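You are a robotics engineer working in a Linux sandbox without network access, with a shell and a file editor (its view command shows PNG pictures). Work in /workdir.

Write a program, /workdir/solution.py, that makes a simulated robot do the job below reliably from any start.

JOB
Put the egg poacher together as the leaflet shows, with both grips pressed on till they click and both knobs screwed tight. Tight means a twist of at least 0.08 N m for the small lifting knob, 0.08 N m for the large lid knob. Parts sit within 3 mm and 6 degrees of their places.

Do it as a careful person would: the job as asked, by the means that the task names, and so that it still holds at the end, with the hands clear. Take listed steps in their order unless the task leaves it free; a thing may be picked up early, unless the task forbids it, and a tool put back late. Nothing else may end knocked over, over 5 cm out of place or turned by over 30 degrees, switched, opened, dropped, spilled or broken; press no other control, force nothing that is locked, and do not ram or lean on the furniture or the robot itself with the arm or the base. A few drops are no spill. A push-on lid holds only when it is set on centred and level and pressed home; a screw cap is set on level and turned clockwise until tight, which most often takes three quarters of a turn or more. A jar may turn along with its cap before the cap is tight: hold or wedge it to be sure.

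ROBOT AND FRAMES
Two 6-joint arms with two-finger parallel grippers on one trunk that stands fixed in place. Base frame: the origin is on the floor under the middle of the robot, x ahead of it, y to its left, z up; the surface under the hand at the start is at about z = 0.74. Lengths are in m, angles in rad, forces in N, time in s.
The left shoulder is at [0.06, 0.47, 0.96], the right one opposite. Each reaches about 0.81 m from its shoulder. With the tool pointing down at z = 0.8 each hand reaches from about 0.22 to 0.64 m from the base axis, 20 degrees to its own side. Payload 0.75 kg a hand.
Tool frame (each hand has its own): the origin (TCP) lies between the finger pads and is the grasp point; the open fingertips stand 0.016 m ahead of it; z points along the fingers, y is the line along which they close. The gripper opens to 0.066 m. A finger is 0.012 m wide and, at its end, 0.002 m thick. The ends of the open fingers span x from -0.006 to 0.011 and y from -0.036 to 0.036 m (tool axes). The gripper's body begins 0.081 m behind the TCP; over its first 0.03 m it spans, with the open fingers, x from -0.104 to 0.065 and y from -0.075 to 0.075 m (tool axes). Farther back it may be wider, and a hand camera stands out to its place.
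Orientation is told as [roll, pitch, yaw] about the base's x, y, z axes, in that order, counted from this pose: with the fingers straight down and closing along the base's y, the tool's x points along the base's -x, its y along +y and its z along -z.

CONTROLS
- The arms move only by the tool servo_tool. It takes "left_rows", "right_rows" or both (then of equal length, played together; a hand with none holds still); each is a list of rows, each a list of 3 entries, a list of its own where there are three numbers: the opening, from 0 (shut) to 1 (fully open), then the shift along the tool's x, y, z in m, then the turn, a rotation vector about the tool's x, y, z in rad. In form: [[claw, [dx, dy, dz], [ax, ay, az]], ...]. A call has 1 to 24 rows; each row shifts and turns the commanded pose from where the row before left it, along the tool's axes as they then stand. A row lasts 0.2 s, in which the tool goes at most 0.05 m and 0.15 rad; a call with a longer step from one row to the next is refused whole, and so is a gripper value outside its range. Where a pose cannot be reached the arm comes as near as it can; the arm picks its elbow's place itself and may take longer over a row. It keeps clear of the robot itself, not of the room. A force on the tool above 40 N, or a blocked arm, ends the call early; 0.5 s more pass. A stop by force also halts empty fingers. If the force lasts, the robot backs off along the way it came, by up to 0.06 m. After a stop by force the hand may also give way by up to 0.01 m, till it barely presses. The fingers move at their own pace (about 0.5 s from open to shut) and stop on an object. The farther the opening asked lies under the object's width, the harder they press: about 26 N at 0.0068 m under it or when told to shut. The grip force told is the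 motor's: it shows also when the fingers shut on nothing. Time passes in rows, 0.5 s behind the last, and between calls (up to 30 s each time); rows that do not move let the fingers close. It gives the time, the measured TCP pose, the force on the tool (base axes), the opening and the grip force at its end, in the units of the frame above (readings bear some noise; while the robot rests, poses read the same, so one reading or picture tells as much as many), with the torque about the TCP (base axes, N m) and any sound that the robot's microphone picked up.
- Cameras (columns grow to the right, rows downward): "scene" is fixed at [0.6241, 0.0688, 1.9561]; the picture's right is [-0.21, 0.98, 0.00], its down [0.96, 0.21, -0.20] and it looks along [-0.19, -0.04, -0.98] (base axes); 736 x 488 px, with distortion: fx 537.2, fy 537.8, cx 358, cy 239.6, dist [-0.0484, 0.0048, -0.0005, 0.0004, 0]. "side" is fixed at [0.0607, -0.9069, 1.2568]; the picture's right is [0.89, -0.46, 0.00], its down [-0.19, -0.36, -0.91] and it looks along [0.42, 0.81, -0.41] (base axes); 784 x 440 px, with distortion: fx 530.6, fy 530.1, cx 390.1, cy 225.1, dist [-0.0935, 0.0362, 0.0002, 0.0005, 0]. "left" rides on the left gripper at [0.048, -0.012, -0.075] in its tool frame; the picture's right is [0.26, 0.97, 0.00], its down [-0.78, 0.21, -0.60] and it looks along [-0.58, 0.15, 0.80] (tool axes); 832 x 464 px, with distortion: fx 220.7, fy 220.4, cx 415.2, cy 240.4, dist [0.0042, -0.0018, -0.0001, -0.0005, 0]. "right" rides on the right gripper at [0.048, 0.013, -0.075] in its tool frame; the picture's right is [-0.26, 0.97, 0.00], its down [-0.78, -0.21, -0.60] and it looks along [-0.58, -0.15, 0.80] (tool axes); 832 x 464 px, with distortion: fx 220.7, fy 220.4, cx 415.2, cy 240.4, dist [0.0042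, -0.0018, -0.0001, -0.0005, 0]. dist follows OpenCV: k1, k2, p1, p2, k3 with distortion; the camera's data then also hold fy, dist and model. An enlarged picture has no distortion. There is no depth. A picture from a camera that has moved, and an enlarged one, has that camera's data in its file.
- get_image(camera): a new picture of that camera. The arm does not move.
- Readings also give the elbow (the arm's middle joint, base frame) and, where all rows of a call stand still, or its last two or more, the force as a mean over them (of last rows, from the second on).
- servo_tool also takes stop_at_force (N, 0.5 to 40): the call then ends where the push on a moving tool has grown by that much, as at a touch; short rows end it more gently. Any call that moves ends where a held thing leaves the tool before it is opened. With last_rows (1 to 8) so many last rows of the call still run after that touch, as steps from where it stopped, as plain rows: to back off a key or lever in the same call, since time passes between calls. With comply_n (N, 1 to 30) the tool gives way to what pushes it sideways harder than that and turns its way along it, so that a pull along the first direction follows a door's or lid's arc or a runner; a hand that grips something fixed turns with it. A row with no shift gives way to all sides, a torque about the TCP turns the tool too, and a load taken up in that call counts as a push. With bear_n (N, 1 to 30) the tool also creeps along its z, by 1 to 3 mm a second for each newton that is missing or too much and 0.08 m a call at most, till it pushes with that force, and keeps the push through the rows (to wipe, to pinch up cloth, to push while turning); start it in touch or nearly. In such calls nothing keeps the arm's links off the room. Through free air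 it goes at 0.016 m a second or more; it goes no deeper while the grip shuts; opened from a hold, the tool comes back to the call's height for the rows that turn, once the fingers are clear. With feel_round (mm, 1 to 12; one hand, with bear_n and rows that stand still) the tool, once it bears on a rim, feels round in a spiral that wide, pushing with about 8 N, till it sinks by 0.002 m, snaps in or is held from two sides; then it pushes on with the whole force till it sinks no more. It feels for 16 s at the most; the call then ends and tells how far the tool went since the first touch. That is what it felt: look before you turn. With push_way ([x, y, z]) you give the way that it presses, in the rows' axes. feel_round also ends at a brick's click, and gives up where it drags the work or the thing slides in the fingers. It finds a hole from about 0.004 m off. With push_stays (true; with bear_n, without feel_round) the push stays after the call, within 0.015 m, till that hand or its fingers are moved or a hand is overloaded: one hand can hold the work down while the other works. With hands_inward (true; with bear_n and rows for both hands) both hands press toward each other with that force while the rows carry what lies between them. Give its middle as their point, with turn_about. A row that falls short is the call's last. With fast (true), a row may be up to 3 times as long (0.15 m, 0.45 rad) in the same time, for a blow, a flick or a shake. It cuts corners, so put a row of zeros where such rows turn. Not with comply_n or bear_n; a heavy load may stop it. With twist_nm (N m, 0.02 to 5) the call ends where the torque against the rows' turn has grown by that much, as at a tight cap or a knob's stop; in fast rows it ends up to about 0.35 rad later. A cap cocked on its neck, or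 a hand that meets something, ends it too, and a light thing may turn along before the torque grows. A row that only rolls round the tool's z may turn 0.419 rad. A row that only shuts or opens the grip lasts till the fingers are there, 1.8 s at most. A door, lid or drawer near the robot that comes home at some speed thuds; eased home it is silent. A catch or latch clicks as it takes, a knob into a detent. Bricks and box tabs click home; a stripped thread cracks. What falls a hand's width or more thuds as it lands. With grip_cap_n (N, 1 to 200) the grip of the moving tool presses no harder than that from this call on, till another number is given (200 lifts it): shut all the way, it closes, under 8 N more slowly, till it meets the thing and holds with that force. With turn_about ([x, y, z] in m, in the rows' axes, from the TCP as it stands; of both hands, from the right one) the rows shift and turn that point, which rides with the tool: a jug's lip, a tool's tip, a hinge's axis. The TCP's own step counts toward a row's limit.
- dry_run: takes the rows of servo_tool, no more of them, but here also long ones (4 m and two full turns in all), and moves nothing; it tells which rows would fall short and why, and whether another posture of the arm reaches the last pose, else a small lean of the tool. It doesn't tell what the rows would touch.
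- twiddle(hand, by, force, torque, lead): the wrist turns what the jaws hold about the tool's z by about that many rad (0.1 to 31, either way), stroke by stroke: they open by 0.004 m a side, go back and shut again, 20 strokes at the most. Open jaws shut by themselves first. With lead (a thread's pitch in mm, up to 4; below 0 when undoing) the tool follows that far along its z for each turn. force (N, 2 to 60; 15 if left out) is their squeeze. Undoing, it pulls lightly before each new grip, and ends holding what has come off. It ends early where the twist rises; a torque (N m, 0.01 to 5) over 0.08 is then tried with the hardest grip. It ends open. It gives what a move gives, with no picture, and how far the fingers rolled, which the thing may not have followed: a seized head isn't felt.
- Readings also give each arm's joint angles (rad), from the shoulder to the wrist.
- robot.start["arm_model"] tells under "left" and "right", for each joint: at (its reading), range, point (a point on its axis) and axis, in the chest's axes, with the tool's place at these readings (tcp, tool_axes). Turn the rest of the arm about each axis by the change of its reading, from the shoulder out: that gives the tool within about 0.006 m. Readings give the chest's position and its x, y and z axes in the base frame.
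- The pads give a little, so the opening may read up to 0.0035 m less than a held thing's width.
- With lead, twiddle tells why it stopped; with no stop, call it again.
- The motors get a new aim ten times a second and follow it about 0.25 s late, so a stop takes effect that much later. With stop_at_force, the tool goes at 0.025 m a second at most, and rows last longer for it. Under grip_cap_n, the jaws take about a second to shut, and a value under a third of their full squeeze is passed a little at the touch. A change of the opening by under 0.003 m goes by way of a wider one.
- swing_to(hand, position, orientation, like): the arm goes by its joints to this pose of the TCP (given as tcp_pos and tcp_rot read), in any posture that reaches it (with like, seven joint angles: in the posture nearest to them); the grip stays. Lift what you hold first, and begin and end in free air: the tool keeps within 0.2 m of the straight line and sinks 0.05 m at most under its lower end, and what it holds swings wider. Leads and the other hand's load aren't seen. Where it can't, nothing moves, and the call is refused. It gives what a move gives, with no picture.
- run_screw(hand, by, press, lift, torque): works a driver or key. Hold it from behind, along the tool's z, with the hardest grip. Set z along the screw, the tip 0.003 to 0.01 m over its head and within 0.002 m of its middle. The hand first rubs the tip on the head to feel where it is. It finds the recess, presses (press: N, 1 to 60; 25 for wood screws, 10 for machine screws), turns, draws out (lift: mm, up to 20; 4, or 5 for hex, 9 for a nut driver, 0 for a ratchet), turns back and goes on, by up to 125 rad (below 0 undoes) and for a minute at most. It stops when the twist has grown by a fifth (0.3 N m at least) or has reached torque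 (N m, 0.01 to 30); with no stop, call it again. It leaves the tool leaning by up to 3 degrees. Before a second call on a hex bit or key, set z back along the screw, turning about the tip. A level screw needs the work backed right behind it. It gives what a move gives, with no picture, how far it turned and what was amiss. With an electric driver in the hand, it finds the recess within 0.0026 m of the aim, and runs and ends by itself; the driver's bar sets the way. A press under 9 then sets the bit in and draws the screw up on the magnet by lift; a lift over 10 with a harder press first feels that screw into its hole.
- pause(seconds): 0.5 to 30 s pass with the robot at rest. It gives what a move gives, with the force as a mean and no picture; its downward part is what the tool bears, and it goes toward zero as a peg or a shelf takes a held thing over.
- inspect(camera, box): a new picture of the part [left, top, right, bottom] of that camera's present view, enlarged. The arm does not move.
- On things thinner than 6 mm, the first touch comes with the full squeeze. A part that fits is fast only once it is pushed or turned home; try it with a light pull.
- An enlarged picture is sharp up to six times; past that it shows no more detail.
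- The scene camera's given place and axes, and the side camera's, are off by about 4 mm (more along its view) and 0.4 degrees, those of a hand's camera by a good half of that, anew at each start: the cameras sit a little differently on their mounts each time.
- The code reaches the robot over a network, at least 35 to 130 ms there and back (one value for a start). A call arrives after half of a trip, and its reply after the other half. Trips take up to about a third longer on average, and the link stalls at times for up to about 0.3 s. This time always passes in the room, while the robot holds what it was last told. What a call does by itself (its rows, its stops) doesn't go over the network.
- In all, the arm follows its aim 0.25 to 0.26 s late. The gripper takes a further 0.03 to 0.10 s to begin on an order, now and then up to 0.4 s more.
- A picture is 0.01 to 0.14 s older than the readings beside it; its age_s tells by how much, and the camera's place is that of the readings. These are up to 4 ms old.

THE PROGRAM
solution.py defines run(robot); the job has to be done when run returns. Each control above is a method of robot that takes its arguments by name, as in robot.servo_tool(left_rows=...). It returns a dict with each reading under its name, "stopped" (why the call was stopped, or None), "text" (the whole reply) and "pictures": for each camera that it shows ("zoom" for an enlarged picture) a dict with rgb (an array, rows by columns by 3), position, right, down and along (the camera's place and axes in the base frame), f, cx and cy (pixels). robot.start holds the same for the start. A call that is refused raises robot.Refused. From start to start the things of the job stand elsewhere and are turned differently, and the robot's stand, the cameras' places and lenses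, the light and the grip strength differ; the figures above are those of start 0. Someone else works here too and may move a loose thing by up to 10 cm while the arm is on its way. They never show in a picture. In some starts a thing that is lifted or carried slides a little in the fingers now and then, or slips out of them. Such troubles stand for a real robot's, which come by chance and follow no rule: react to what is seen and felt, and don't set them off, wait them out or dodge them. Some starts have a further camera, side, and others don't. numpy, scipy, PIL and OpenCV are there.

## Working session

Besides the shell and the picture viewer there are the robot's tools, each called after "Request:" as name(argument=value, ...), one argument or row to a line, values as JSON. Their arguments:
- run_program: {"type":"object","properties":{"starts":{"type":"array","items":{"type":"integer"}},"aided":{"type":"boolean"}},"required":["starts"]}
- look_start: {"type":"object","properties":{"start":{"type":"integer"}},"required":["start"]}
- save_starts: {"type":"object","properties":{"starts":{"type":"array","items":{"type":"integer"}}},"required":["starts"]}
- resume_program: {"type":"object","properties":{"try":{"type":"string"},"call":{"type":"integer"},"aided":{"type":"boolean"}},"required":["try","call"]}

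Start 0 reads:
time_s: 0.0
left_tcp_pos: [0.2984, 0.1921, 1.0829]
left_tcp_rot: [0.016, 0.012, -0.002]
left_force: [0.1, 0.3, -0.8]
left_ft_torque: [-0.03, -0.04, -0.04]
left_grip_width: 0.0658
left_finger_force: 0.0
left_joint angles: [0.862, 0.038, 0.0, 1.449, 0.0, 1.674, 0.86]
left_elbow: [0.1071, 0.4137, 1.2566]
right_tcp_pos: [0.3452, -0.0653, 0.9756]
right_tcp_rot: [-0.019, 0.016, 0.007]
right_force: [-0.1, 0.4, 0.7]
right_ft_torque: [0.04, 0.03, 0.0]
right_grip_width: 0.066
right_finger_force: 0.1
right_joint angles: [0.956, 0.518, 0.0, 1.105, 0.002, 1.543, 0.948]
right_elbow: [0.1763, -0.303, 1.1901]
chest position: [0.0001, -0.0, 0.9599]
chest axes: [[1.0, 0.0, 0.0], [0.0, 1.0, 0.0], [0.0, 0.0, 1.0]]
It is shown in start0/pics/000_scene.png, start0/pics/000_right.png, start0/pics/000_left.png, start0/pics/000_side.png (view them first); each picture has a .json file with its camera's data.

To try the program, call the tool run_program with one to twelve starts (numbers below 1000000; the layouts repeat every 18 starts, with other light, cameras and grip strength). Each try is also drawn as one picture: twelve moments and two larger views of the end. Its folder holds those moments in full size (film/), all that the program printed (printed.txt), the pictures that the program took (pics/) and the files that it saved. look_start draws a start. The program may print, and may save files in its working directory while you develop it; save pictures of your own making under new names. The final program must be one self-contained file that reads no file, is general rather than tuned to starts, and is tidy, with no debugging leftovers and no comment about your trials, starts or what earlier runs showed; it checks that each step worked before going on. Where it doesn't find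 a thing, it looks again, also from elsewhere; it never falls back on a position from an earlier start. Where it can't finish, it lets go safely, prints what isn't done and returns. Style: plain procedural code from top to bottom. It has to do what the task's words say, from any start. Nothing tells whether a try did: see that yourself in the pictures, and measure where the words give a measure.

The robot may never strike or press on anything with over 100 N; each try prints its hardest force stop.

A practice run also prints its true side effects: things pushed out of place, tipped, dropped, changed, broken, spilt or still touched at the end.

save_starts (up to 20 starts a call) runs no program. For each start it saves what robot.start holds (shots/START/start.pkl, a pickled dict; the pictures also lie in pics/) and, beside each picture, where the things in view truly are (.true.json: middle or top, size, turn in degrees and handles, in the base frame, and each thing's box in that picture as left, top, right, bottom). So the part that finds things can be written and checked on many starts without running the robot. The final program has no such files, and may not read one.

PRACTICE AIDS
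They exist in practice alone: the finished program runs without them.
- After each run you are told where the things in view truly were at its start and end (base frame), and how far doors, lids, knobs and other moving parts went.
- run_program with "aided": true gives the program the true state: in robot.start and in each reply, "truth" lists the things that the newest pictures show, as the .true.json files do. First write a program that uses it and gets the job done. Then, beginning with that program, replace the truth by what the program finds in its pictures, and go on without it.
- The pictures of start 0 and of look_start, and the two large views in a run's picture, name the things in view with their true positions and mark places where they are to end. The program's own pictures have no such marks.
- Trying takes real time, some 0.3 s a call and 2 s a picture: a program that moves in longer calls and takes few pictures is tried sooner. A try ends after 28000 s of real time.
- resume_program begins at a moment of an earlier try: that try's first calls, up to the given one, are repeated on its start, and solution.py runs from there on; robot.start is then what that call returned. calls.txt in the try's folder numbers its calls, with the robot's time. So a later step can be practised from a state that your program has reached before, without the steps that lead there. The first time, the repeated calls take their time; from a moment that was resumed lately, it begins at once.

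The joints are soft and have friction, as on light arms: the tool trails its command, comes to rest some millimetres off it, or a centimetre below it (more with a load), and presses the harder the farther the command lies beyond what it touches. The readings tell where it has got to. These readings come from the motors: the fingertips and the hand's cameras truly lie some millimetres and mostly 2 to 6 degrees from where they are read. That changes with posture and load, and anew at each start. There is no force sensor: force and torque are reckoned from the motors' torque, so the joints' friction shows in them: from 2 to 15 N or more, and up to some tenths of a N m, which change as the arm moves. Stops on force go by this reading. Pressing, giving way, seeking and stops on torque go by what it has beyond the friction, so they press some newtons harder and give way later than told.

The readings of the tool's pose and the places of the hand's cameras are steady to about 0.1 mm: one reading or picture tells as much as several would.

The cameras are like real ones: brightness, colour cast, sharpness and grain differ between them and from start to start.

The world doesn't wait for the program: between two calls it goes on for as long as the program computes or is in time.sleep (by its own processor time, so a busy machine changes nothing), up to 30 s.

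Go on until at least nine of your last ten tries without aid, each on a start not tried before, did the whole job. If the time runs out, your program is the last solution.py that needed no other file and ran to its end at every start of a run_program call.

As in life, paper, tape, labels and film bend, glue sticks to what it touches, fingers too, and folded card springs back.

```bash
cd /workdir; ls -laR . | head -50; cat start0/pics/*.json; nproc; free -g; python3 -V
```

```text
.:
total 16
drwxr-xr-x  4 agent agent 4096 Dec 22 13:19 .
drwxr-xr-x 22 root  root  4096 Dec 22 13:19 ..
drwxr-xr-x  2 agent agent 4096 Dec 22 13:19 pics
drwxr-xr-x  3 agent agent 4096 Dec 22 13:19 start0

./pics:
total 8
drwxr-xr-x 2 agent agent 4096 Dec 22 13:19 .
drwxr-xr-x 4 agent agent 4096 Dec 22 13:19 ..

./start0:
total 12
drwxr-xr-x 3 agent agent 4096 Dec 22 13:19 .
drwxr-xr-x 4 agent agent 4096 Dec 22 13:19 ..
drwxr-xr-x 2 agent agent 4096 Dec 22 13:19 pics

./start0/pics:
total 1872
drwxr-xr-x 2 agent agent   4096 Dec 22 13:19 .
drwxr-xr-x 3 agent agent   4096 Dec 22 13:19 ..
-rw-r--r-- 1 agent agent    278 Jan  1  1970 000_left.json
-rw-r--r-- 1 agent agent 479975 Jan  1  1970 000_left.png
-rw-r--r-- 1 agent agent    279 Jan  1  1970 000_right.json
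-rw-r--r-- 1 agent agent 488647 Jan  1  1970 000_right.png
-rw-r--r-- 1 agent agent    277 Jan  1  1970 000_scene.json
-rw-r--r-- 1 agent agent 472473 Jan  1  1970 000_scene.png
-rw-r--r-- 1 agent agent    276 Jan  1  1970 000_side.json
-rw-r--r-- 1 agent agent 440551 Jan  1  1970 000_side.png
{"position": [0.2518, 0.1792, 1.1574], "right": [-0.2537, 0.9671, 0.0179], "down": [0.7835, 0.1946, 0.5901], "along": [0.5672, 0.1638, -0.8071], "f": 220.7, "cx": 415.2, "cy": 240.4, "fy": 220.4, "dist": [0.0042, -0.0018, -0.0001, -0.0005, 0], "model": "radial", "age_s": 0.028}{"position": [0.2989, -0.052, 1.0511], "right": [0.2498, 0.9681, -0.0219], "down": [0.7856, -0.1894, 0.589], "along": [0.5661, -0.1643, -0.8079], "f": 220.7, "cx": 415.2, "cy": 240.4, "fy": 220.4, "dist": [0.0042, -0.0018, -0.0001, -0.0005, 0], "model": "radial", "age_s": 0.052}{"position": [0.6241, 0.0688, 1.9561], "right": [-0.2105, 0.9776, 0.0], "down": [0.9587, 0.2065, -0.1958], "along": [-0.1914, -0.0412, -0.9807], "f": 537.2, "cx": 358.0, "cy": 239.6, "fy": 537.8, "dist": [-0.0484, 0.0048, -0.0005, 0.0004, 0], "model": "radial", "age_s": 0.039}{"position": [0.0607, -0.9069, 1.2568], "right": [0.8869, -0.4619, 0.0], "down": [-0.1874, -0.3598, -0.914], "along": [0.4222, 0.8107, -0.4057], "f": 530.6, "cx": 390.1, "cy": 225.1, "fy": 530.1, "dist": [-0.0935, 0.0362, 0.0002, 0.0005, 0], "model": "radial", "age_s": 0.029}2
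               total        used        free      shared  buff/cache   available
Mem:               3           0           3           0           0           3
Swap:              0           0           0
Python 3.13.15
```

View /workdir/start0/pics/000_scene.png

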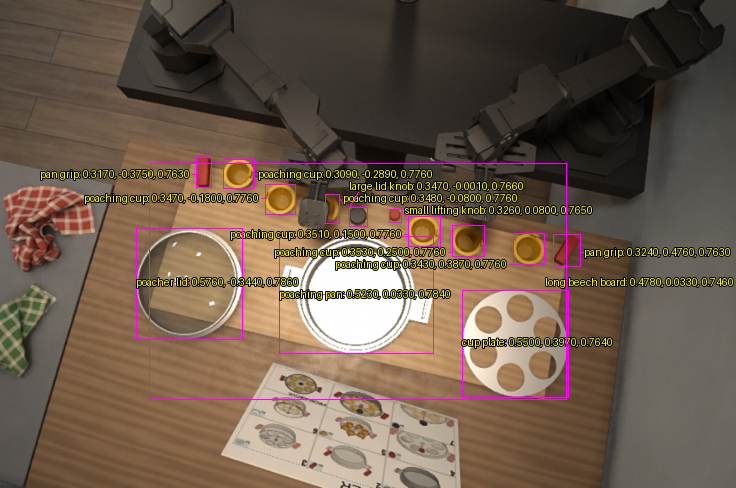

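View /workdir/start0/pics/000_side.png

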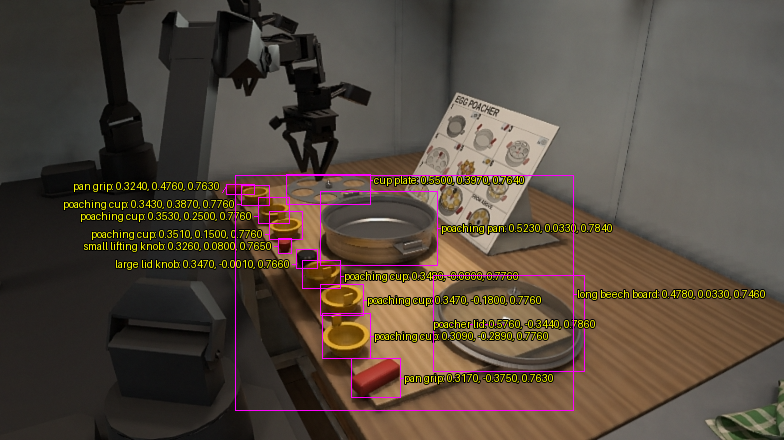

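View /workdir/start0/pics/000_left.png

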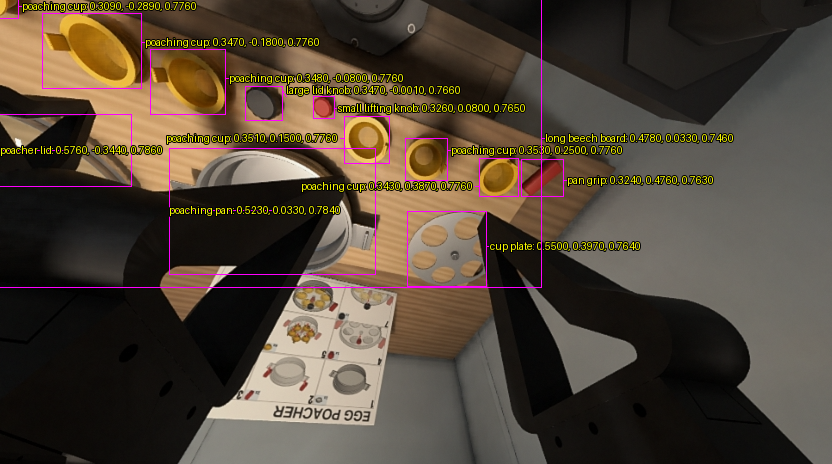

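View /workdir/start0/pics/000_right.png

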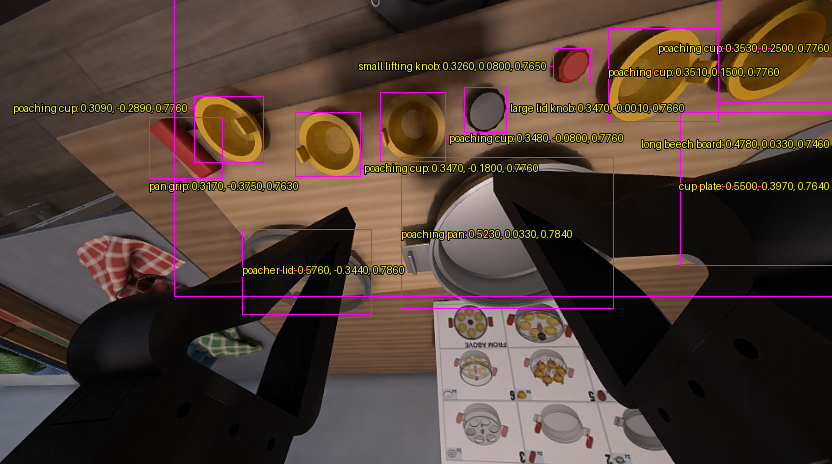

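Request:
save_starts(
  starts=[0,1,2,3,4,5,6,7,8,9,10,11,12,13,14,15,16,17],
)

```text
shots/0: start.pkl, pics/000_scene.true.json, pics/000_right.true.json, pics/000_left.true.json, pics/000_side.true.json
shots/1: start.pkl, pics/000_scene.true.json, pics/000_right.true.json, pics/000_left.true.json, pics/000_side.true.json
shots/2: start.pkl, pics/000_scene.true.json, pics/000_right.true.json, pics/000_left.true.json, pics/000_side.true.json
shots/3: start.pkl, pics/000_scene.true.json, pics/000_right.true.json, pics/000_left.true.json, pics/000_side.true.json
shots/4: start.pkl, pics/000_scene.true.json, pics/000_right.true.json, pics/000_left.true.json, pics/000_side.true.json
shots/5: start.pkl, pics/000_scene.true.json, pics/000_right.true.json, pics/000_left.true.json, pics/000_side.true.json
shots/6: start.pkl, pics/000_scene.true.json, pics/000_right.true.json, pics/000_left.true.json, pics/000_side.true.json
shots/7: start.pkl, pics/000_scene.true.json, pics/000_right.true.json, pics/000_left.true.json, pics/000_side.true.json
shots/8: start.pkl, pics/000_scene.true.json, pics/000_right.true.json, pics/000_left.true.json, pics/000_side.true.json
shots/9: start.pkl, pics/000_scene.true.json, pics/000_right.true.json, pics/000_left.true.json, pics/000_side.true.json
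shots/10: start.pkl, pics/000_scene.true.json, pics/000_right.true.json, pics/000_left.true.json, pics/000_side.true.json
shots/11: start.pkl, pics/000_scene.true.json, pics/000_right.true.json, pics/000_left.true.json, pics/000_side.true.json
shots/12: start.pkl, pics/000_scene.true.json, pics/000_right.true.json, pics/000_left.true.json, pics/000_side.true.json
shots/13: start.pkl, pics/000_scene.true.json, pics/000_right.true.json, pics/000_left.true.json, pics/000_side.true.json
shots/14: start.pkl, pics/000_scene.true.json, pics/000_right.true.json, pics/000_left.true.json, pics/000_side.true.json
shots/15: start.pkl, pics/000_scene.true.json, pics/000_right.true.json, pics/000_left.true.json, pics/000_side.true.json
shots/16: start.pkl, pics/000_scene.true.json, pics/000_right.true.json, pics/000_left.true.json, pics/000_side.true.json
shots/17: start.pkl, pics/000_scene.true.json, pics/000_right.true.json, pics/000_left.true.json, pics/000_side.true.json
```

```bash
cd /workdir; ls shots/0 shots/0/pics; cat shots/0/pics/000_scene.true.json; python3 -c "
import pickle
d=pickle.load(open('shots/0/start.pkl','rb'))
for k,v in d.items():
    if k=='pictures':
        for c,p in v.items(): print(c,{a:(b if a!='rgb' else b.shape) for a,b in p.items()})
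    else: print(k,':',v)
"; pip list 2>/dev/null
```

```text
shots/0:
pics
start.pkl

shots/0/pics:
000_left.json
000_left.png
000_left.true.json
000_right.json
000_right.png
000_right.true.json
000_scene.json
000_scene.png
000_scene.true.json
000_side.json
000_side.png
000_side.true.json
{"time_s": 0.0, "things": [{"name": "poaching pan", "centre": [0.523, 0.033, 0.784], "size": [0.326, 0.248, 0.064], "yaw": -91.0, "tilt": 0, "foot_top_z": [0.752, 0.816], "box": [279, 236, 433, 353]}, {"name": "cup plate", "centre": [0.55, 0.397, 0.764], "size": [0.231, 0.231, 0.025], "yaw": 91.0, "tilt": 0, "foot_top_z": [0.752, 0.777], "box": [462, 290, 568, 397]}, {"name": "poaching cup", "centre": [0.343, 0.387, 0.776], "size": [0.07, 0.067, 0.048], "yaw": 170.0, "tilt": 0, "foot_top_z": [0.752, 0.8], "box": [513, 233, 544, 264]}, {"name": "poaching cup", "centre": [0.353, 0.25, 0.776], "size": [0.07, 0.067, 0.048], "yaw": 89.0, "tilt": 0, "foot_top_z": [0.752, 0.8], "box": [452, 225, 484, 256]}, {"name": "poaching cup", "centre": [0.351, 0.15, 0.776], "size": [0.07, 0.067, 0.048], "yaw": 89.0, "tilt": 0, "foot_top_z": [0.752, 0.8], "box": [408, 216, 440, 246]}, {"name": "poaching cup", "centre": [0.348, -0.08, 0.776], "size": [0.07, 0.067, 0.048], "yaw": -91.0, "tilt": 0, "foot_top_z": [0.752, 0.8], "box": [325, 194, 339, 223]}, {"name": "poaching cup", "centre": [0.347, -0.18, 0.776], "size": [0.07, 0.067, 0.048], "yaw": -91.0, "tilt": 0, "foot_top_z": [0.752, 0.8], "box": [265, 184, 295, 214]}, {"name": "poaching cup", "centre": [0.309, -0.289, 0.776], "size": [0.07, 0.067, 0.048], "yaw": 94.0, "tilt": 0, "foot_top_z": [0.752, 0.8], "box": [223, 159, 254, 188]}, {"name": "poacher lid", "centre": [0.576, -0.344, 0.786], "size": [0.248, 0.248, 0.07], "yaw": -1.0, "tilt": 6, "foot_top_z":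 [0.734, 0.839], "box": [136, 228, 242, 339]}, {"name": "pan grip", "centre": [0.324, 0.476, 0.763], "size": [0.026, 0.07, 0.022], "yaw": -113.0, "tilt": 0, "foot_top_z": [0.752, 0.774], "box": [553, 234, 580, 266]}, {"name": "pan grip", "centre": [0.317, -0.375, 0.763], "size": [0.026, 0.07, 0.022], "yaw": -78.0, "tilt": 0, "foot_top_z": [0.752, 0.774], "box": [196, 157, 211, 187]}, {"name": "small lifting knob", "centre": [0.326, 0.08, 0.765], "size": [0.026, 0.026, 0.026], "yaw": 55.0, "tilt": 0, "foot_top_z": [0.752, 0.778], "box": [389, 209, 401, 222]}, {"name": "large lid knob", "centre": [0.347, -0.001, 0.766], "size": [0.04, 0.04, 0.028], "yaw": -91.0, "tilt": 0, "foot_top_z": [0.752, 0.78], "box": [349, 207, 367, 226]}, {"name": "long beech board", "centre": [0.478, 0.033, 0.746], "size": [0.9, 0.35, 0.012], "yaw": -91.0, "tilt": 0, "foot_top_z": [0.74, 0.752], "box": [149, 163, 566, 399]}]}stopped : None
text : time_s: 0.0
left_tcp_pos: [0.2984, 0.1921, 1.0829]
left_tcp_rot: [0.016, 0.012, -0.002]
left_force: [0.1, 0.3, -0.8]
left_ft_torque: [-0.03, -0.04, -0.04]
left_grip_width: 0.0658
left_finger_force: 0.0
left_joint angles: [0.862, 0.038, 0.0, 1.449, 0.0, 1.674, 0.86]
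left_elbow: [0.1071, 0.4137, 1.2566]
right_tcp_pos: [0.3452, -0.0653, 0.9756]
right_tcp_rot: [-0.019, 0.016, 0.007]
right_force: [-0.1, 0.4, 0.7]
right_ft_torque: [0.04, 0.03, 0.0]
right_grip_width: 0.066
right_finger_force: 0.1
right_joint angles: [0.956, 0.518, 0.0, 1.105, 0.002, 1.543, 0.948]
right_elbow: [0.1763, -0.303, 1.1901]
chest position: [0.0001, -0.0, 0.9599]
chest axes: [[1.0, 0.0, 0.0], [0.0, 1.0, 0.0], [0.0, 0.0, 1.0]]
time_s : 0.0
left_tcp_pos : [0.2984, 0.1921, 1.0829]
left_tcp_rot : [0.016, 0.012, -0.002]
left_force : [0.1, 0.3, -0.8]
left_ft_torque : [-0.03, -0.04, -0.04]
left_grip_width : 0.0658
left_finger_force : 0.0
left_joint angles : [0.862, 0.038, 0.0, 1.449, 0.0, 1.674, 0.86]
left_elbow : [0.1071, 0.4137, 1.2566]
right_tcp_pos : [0.3452, -0.0653, 0.9756]
right_tcp_rot : [-0.019, 0.016, 0.007]
right_force : [-0.1, 0.4, 0.7]
right_ft_torque : [0.04, 0.03, 0.0]
right_grip_width : 0.066
right_finger_force : 0.1
right_joint angles : [0.956, 0.518, 0.0, 1.105, 0.002, 1.543, 0.948]
right_elbow : [0.1763, -0.303, 1.1901]
chest position : [0.0001, -0.0, 0.9599]
chest axes : [[1.0, 0.0, 0.0], [0.0, 1.0, 0.0], [0.0, 0.0, 1.0]]
scene {'position': array([0.6241, 0.0688, 1.9561]), 'right': array([-0.2105,  0.9776,  0.    ]), 'down': array([ 0.9587,  0.2065, -0.1958]), 'along': array([-0.1914, -0.0412, -0.9807]), 'f': 537.2, 'cx': 358.0, 'cy': 239.6, 'fy': 537.8, 'dist': array([-0.0484,  0.0048, -0.0005,  0.0004,  0.    ]), 'model': 'radial', 'age_s': 0.039, 'rgb': (488, 736, 3)}
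right {'position': array([ 0.2989, -0.052 ,  1.0511]), 'right': array([ 0.2498,  0.9681, -0.0219]), 'down': array([ 0.7856, -0.1894,  0.589 ]), 'along': array([ 0.5661, -0.1643, -0.8079]), 'f': 220.7, 'cx': 415.2, 'cy': 240.4, 'fy': 220.4, 'dist': array([ 0.0042, -0.0018, -0.0001, -0.0005,  0.    ]), 'model': 'radial', 'age_s': 0.052, 'rgb': (464, 832, 3)}
left {'position': array([0.2518, 0.1792, 1.1574]), 'right': array([-0.2537,  0.9671,  0.0179]), 'down': array([0.7835, 0.1946, 0.5901]), 'along': array([ 0.5672,  0.1638, -0.8071]), 'f': 220.7, 'cx': 415.2, 'cy': 240.4, 'fy': 220.4, 'dist': array([ 0.0042, -0.0018, -0.0001, -0.0005,  0.    ]), 'model': 'radial', 'age_s': 0.028, 'rgb': (464, 832, 3)}
side {'position': array([ 0.0607, -0.9069,  1.2568]), 'right': array([ 0.8869, -0.4619,  0.    ]), 'down': array([-0.1874, -0.3598, -0.914 ]), 'along': array([ 0.4222,  0.8107, -0.4057]), 'f': 530.6, 'cx': 390.1, 'cy': 225.1, 'fy': 530.1, 'dist': array([-0.0935,  0.0362,  0.0002,  0.0005,  0.    ]), 'model': 'radial', 'age_s': 0.029, 'rgb': (440, 784, 3)}
arm_model : {'left': {'at': [0.86219, 0.03875, 0.0, 1.44897, 0.00017, 1.67412, 0.85975], 'range': [[-3.05433, 3.05433], [-1.81514, 1.22173], [0.0, 0.0], [0.03491, 3.10669], [-3.05433, 3.05433], [-1.8326, 2.19911], [-3.05433, 3.05433]], 'point': [[0.06, 0.47, -0.048], [0.06, 0.47, 0.0], [0.06, 0.47, 0.0], [0.1063, 0.416, 0.2975], [0.236, 0.2647, 0.3141], [0.3008, 0.189, 0.3224], [0.2994, 0.1906, 0.2176]], 'axis': [[0.0, 0.0, -1.0], [0.7593, 0.6508, 0.0], [0.0, 0.0, 0.0], [0.7593, 0.6508, 0.0], [-0.6485, 0.7566, -0.083], [0.7593, 0.6508, -0.0002], [0.0133, -0.0152, 0.9998]], 'slides': [False, False, False, False, False, False, False], 'tcp': [0.2983, 0.192, 0.1227], 'tool_axes': [[-0.9999, 0.0016, 0.0125], [0.0018, 0.9999, 0.0151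], [-0.0125, 0.0152, -0.9998]]}, 'right': {'at': [0.95609, 0.51871, 0.0, 1.10479, 0.00157, 1.5427, 0.94841], 'range': [[-3.05433, 3.05433], [-1.81514, 1.22173], [0.0, 0.0], [0.03491, 3.10669], [-3.05433, 3.05433], [-1.8326, 2.19911], [-3.05433, 3.05433]], 'point': [[0.06, -0.47, -0.0481], [0.06, -0.47, 0.0], [0.06, -0.47, 0.0], [0.1756, -0.3062, 0.231], [0.2908, -0.1431, 0.2205], [0.3484, -0.0615, 0.2152], [0.3467, -0.0635, 0.1105]], 'axis': [[0.0, 0.0, 1.0], [-0.817, 0.5767, 0.0], [0.0, 0.0, 0.0], [-0.817, 0.5767, 0.0], [0.5759, 0.8158, -0.0528], [-0.8169, 0.5768, 0.0016], [-0.0156, -0.0193, -0.9997]], 'slides': [False, False, False, False, False, False, False], 'tcp': [0.3453, -0.0653, 0.0155], 'tool_axes': [[-0.9999, -0.0066, 0.0149], [-0.0069, 0.9998, -0.0192], [-0.0148, -0.0193, -0.9997]]}}
```

```bash
cd /workdir; mkdir -p v; cat > mont.py <<'E'
import pickle,numpy as np,cv2
for cam in ['scene','side']:
  for k in range(3):
    ims=[]
    for s in range(k*6,k*6+6):
        d=pickle.load(open(f'shots/{s}/start.pkl','rb'))
        im=d['pictures'][cam]['rgb'][:,:,::-1].copy()
        print(s,cam,im.shape,d['pictures'][cam]['position'],d['pictures'][cam]['f'])
        im=cv2.resize(im,(736,488))
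        cv2.putText(im,str(s),(10,30),0,1,(0,255,0),2)
        ims.append(im)
    cv2.imwrite(f'v/m_{cam}{k}.png',np.vstack([np.hstack(ims[i:i+2]) for i in (0,2,4)]))
E
python3 mont.py
```

```text
0 scene (488, 736, 3) [0.6241 0.0688 1.9561] 537.2
1 scene (488, 736, 3) [-0.0201  0.0584  1.9421] 634.2
2 scene (488, 736, 3) [ 0.0116 -0.1232  1.9566] 578.9
3 scene (488, 736, 3) [0.0832 0.2377 1.9437] 532.9
4 scene (488, 736, 3) [0.498  0.0329 1.9683] 434.9
5 scene (488, 736, 3) [ 0.3008 -0.3114  1.904 ] 422.3
6 scene (488, 736, 3) [0.0145 0.0746 1.8749] 634.2
7 scene (488, 736, 3) [ 0.0578 -0.1874  1.9176] 520.8
8 scene (488, 736, 3) [0.0106 0.1819 1.8696] 524.8
9 scene (488, 736, 3) [0.0984 0.2369 1.9359] 482.9
10 scene (488, 736, 3) [0.0893 0.2418 1.8846] 545.6
11 scene (488, 736, 3) [ 0.0824 -0.15    1.9092] 536.9
12 scene (488, 736, 3) [0.0873 0.0214 1.9633] 545.0
13 scene (488, 736, 3) [ 0.1146 -0.1809  1.958 ] 550.5
14 scene (488, 736, 3) [0.0299 0.2399 2.1963] 634.2
15 scene (488, 736, 3) [ 0.7807 -0.019   1.9532] 545.1
16 scene (488, 736, 3) [0.1594 0.2983 1.9085] 464.0
17 scene (488, 736, 3) [0.0795 0.1627 1.9157] 570.2
0 side (440, 784, 3) [ 0.0607 -0.9069  1.2568] 530.6
1 side (440, 784, 3) [-0.0175 -0.9657  1.2339] 510.8
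2 side (440, 784, 3) [ 0.035  -0.937   1.3768] 522.9
3 side (440, 784, 3) [ 0.0409 -0.9597  1.208 ] 504.5
4 side (440, 784, 3) [-0.3775 -0.5609  1.3131] 549.6
5 side (440, 784, 3) [ 0.378  -0.9489  1.1452] 514.7
6 side (440, 784, 3) [-0.1168 -1.1419  1.3741] 549.6
7 side (440, 784, 3) [-0.3377 -1.0317  1.5113] 549.6
8 side (440, 784, 3) [ 0.1736 -0.8857  1.2326] 457.0
9 side (440, 784, 3) [ 0.0391 -0.9747  1.2206] 549.6
10 side (440, 784, 3) [ 0.2957 -0.8971  1.1758] 502.1
11 side (440, 784, 3) [ 0.0795 -0.9583  1.2465] 486.7
12 side (440, 784, 3) [ 0.1009 -1.2969  1.2973] 549.6
13 side (440, 784, 3) [ 0.3425 -1.0368  1.1678] 521.7
14 side (440, 784, 3) [ 0.0918 -1.2043  1.3647] 549.6
15 side (440, 784, 3) [ 0.1968 -0.9392  1.3305] 478.9
16 side (440, 784, 3) [ 0.0026 -0.8677  1.2049] 485.9
17 side (440, 784, 3) [ 0.9285 -0.77    1.3531] 425.5
```

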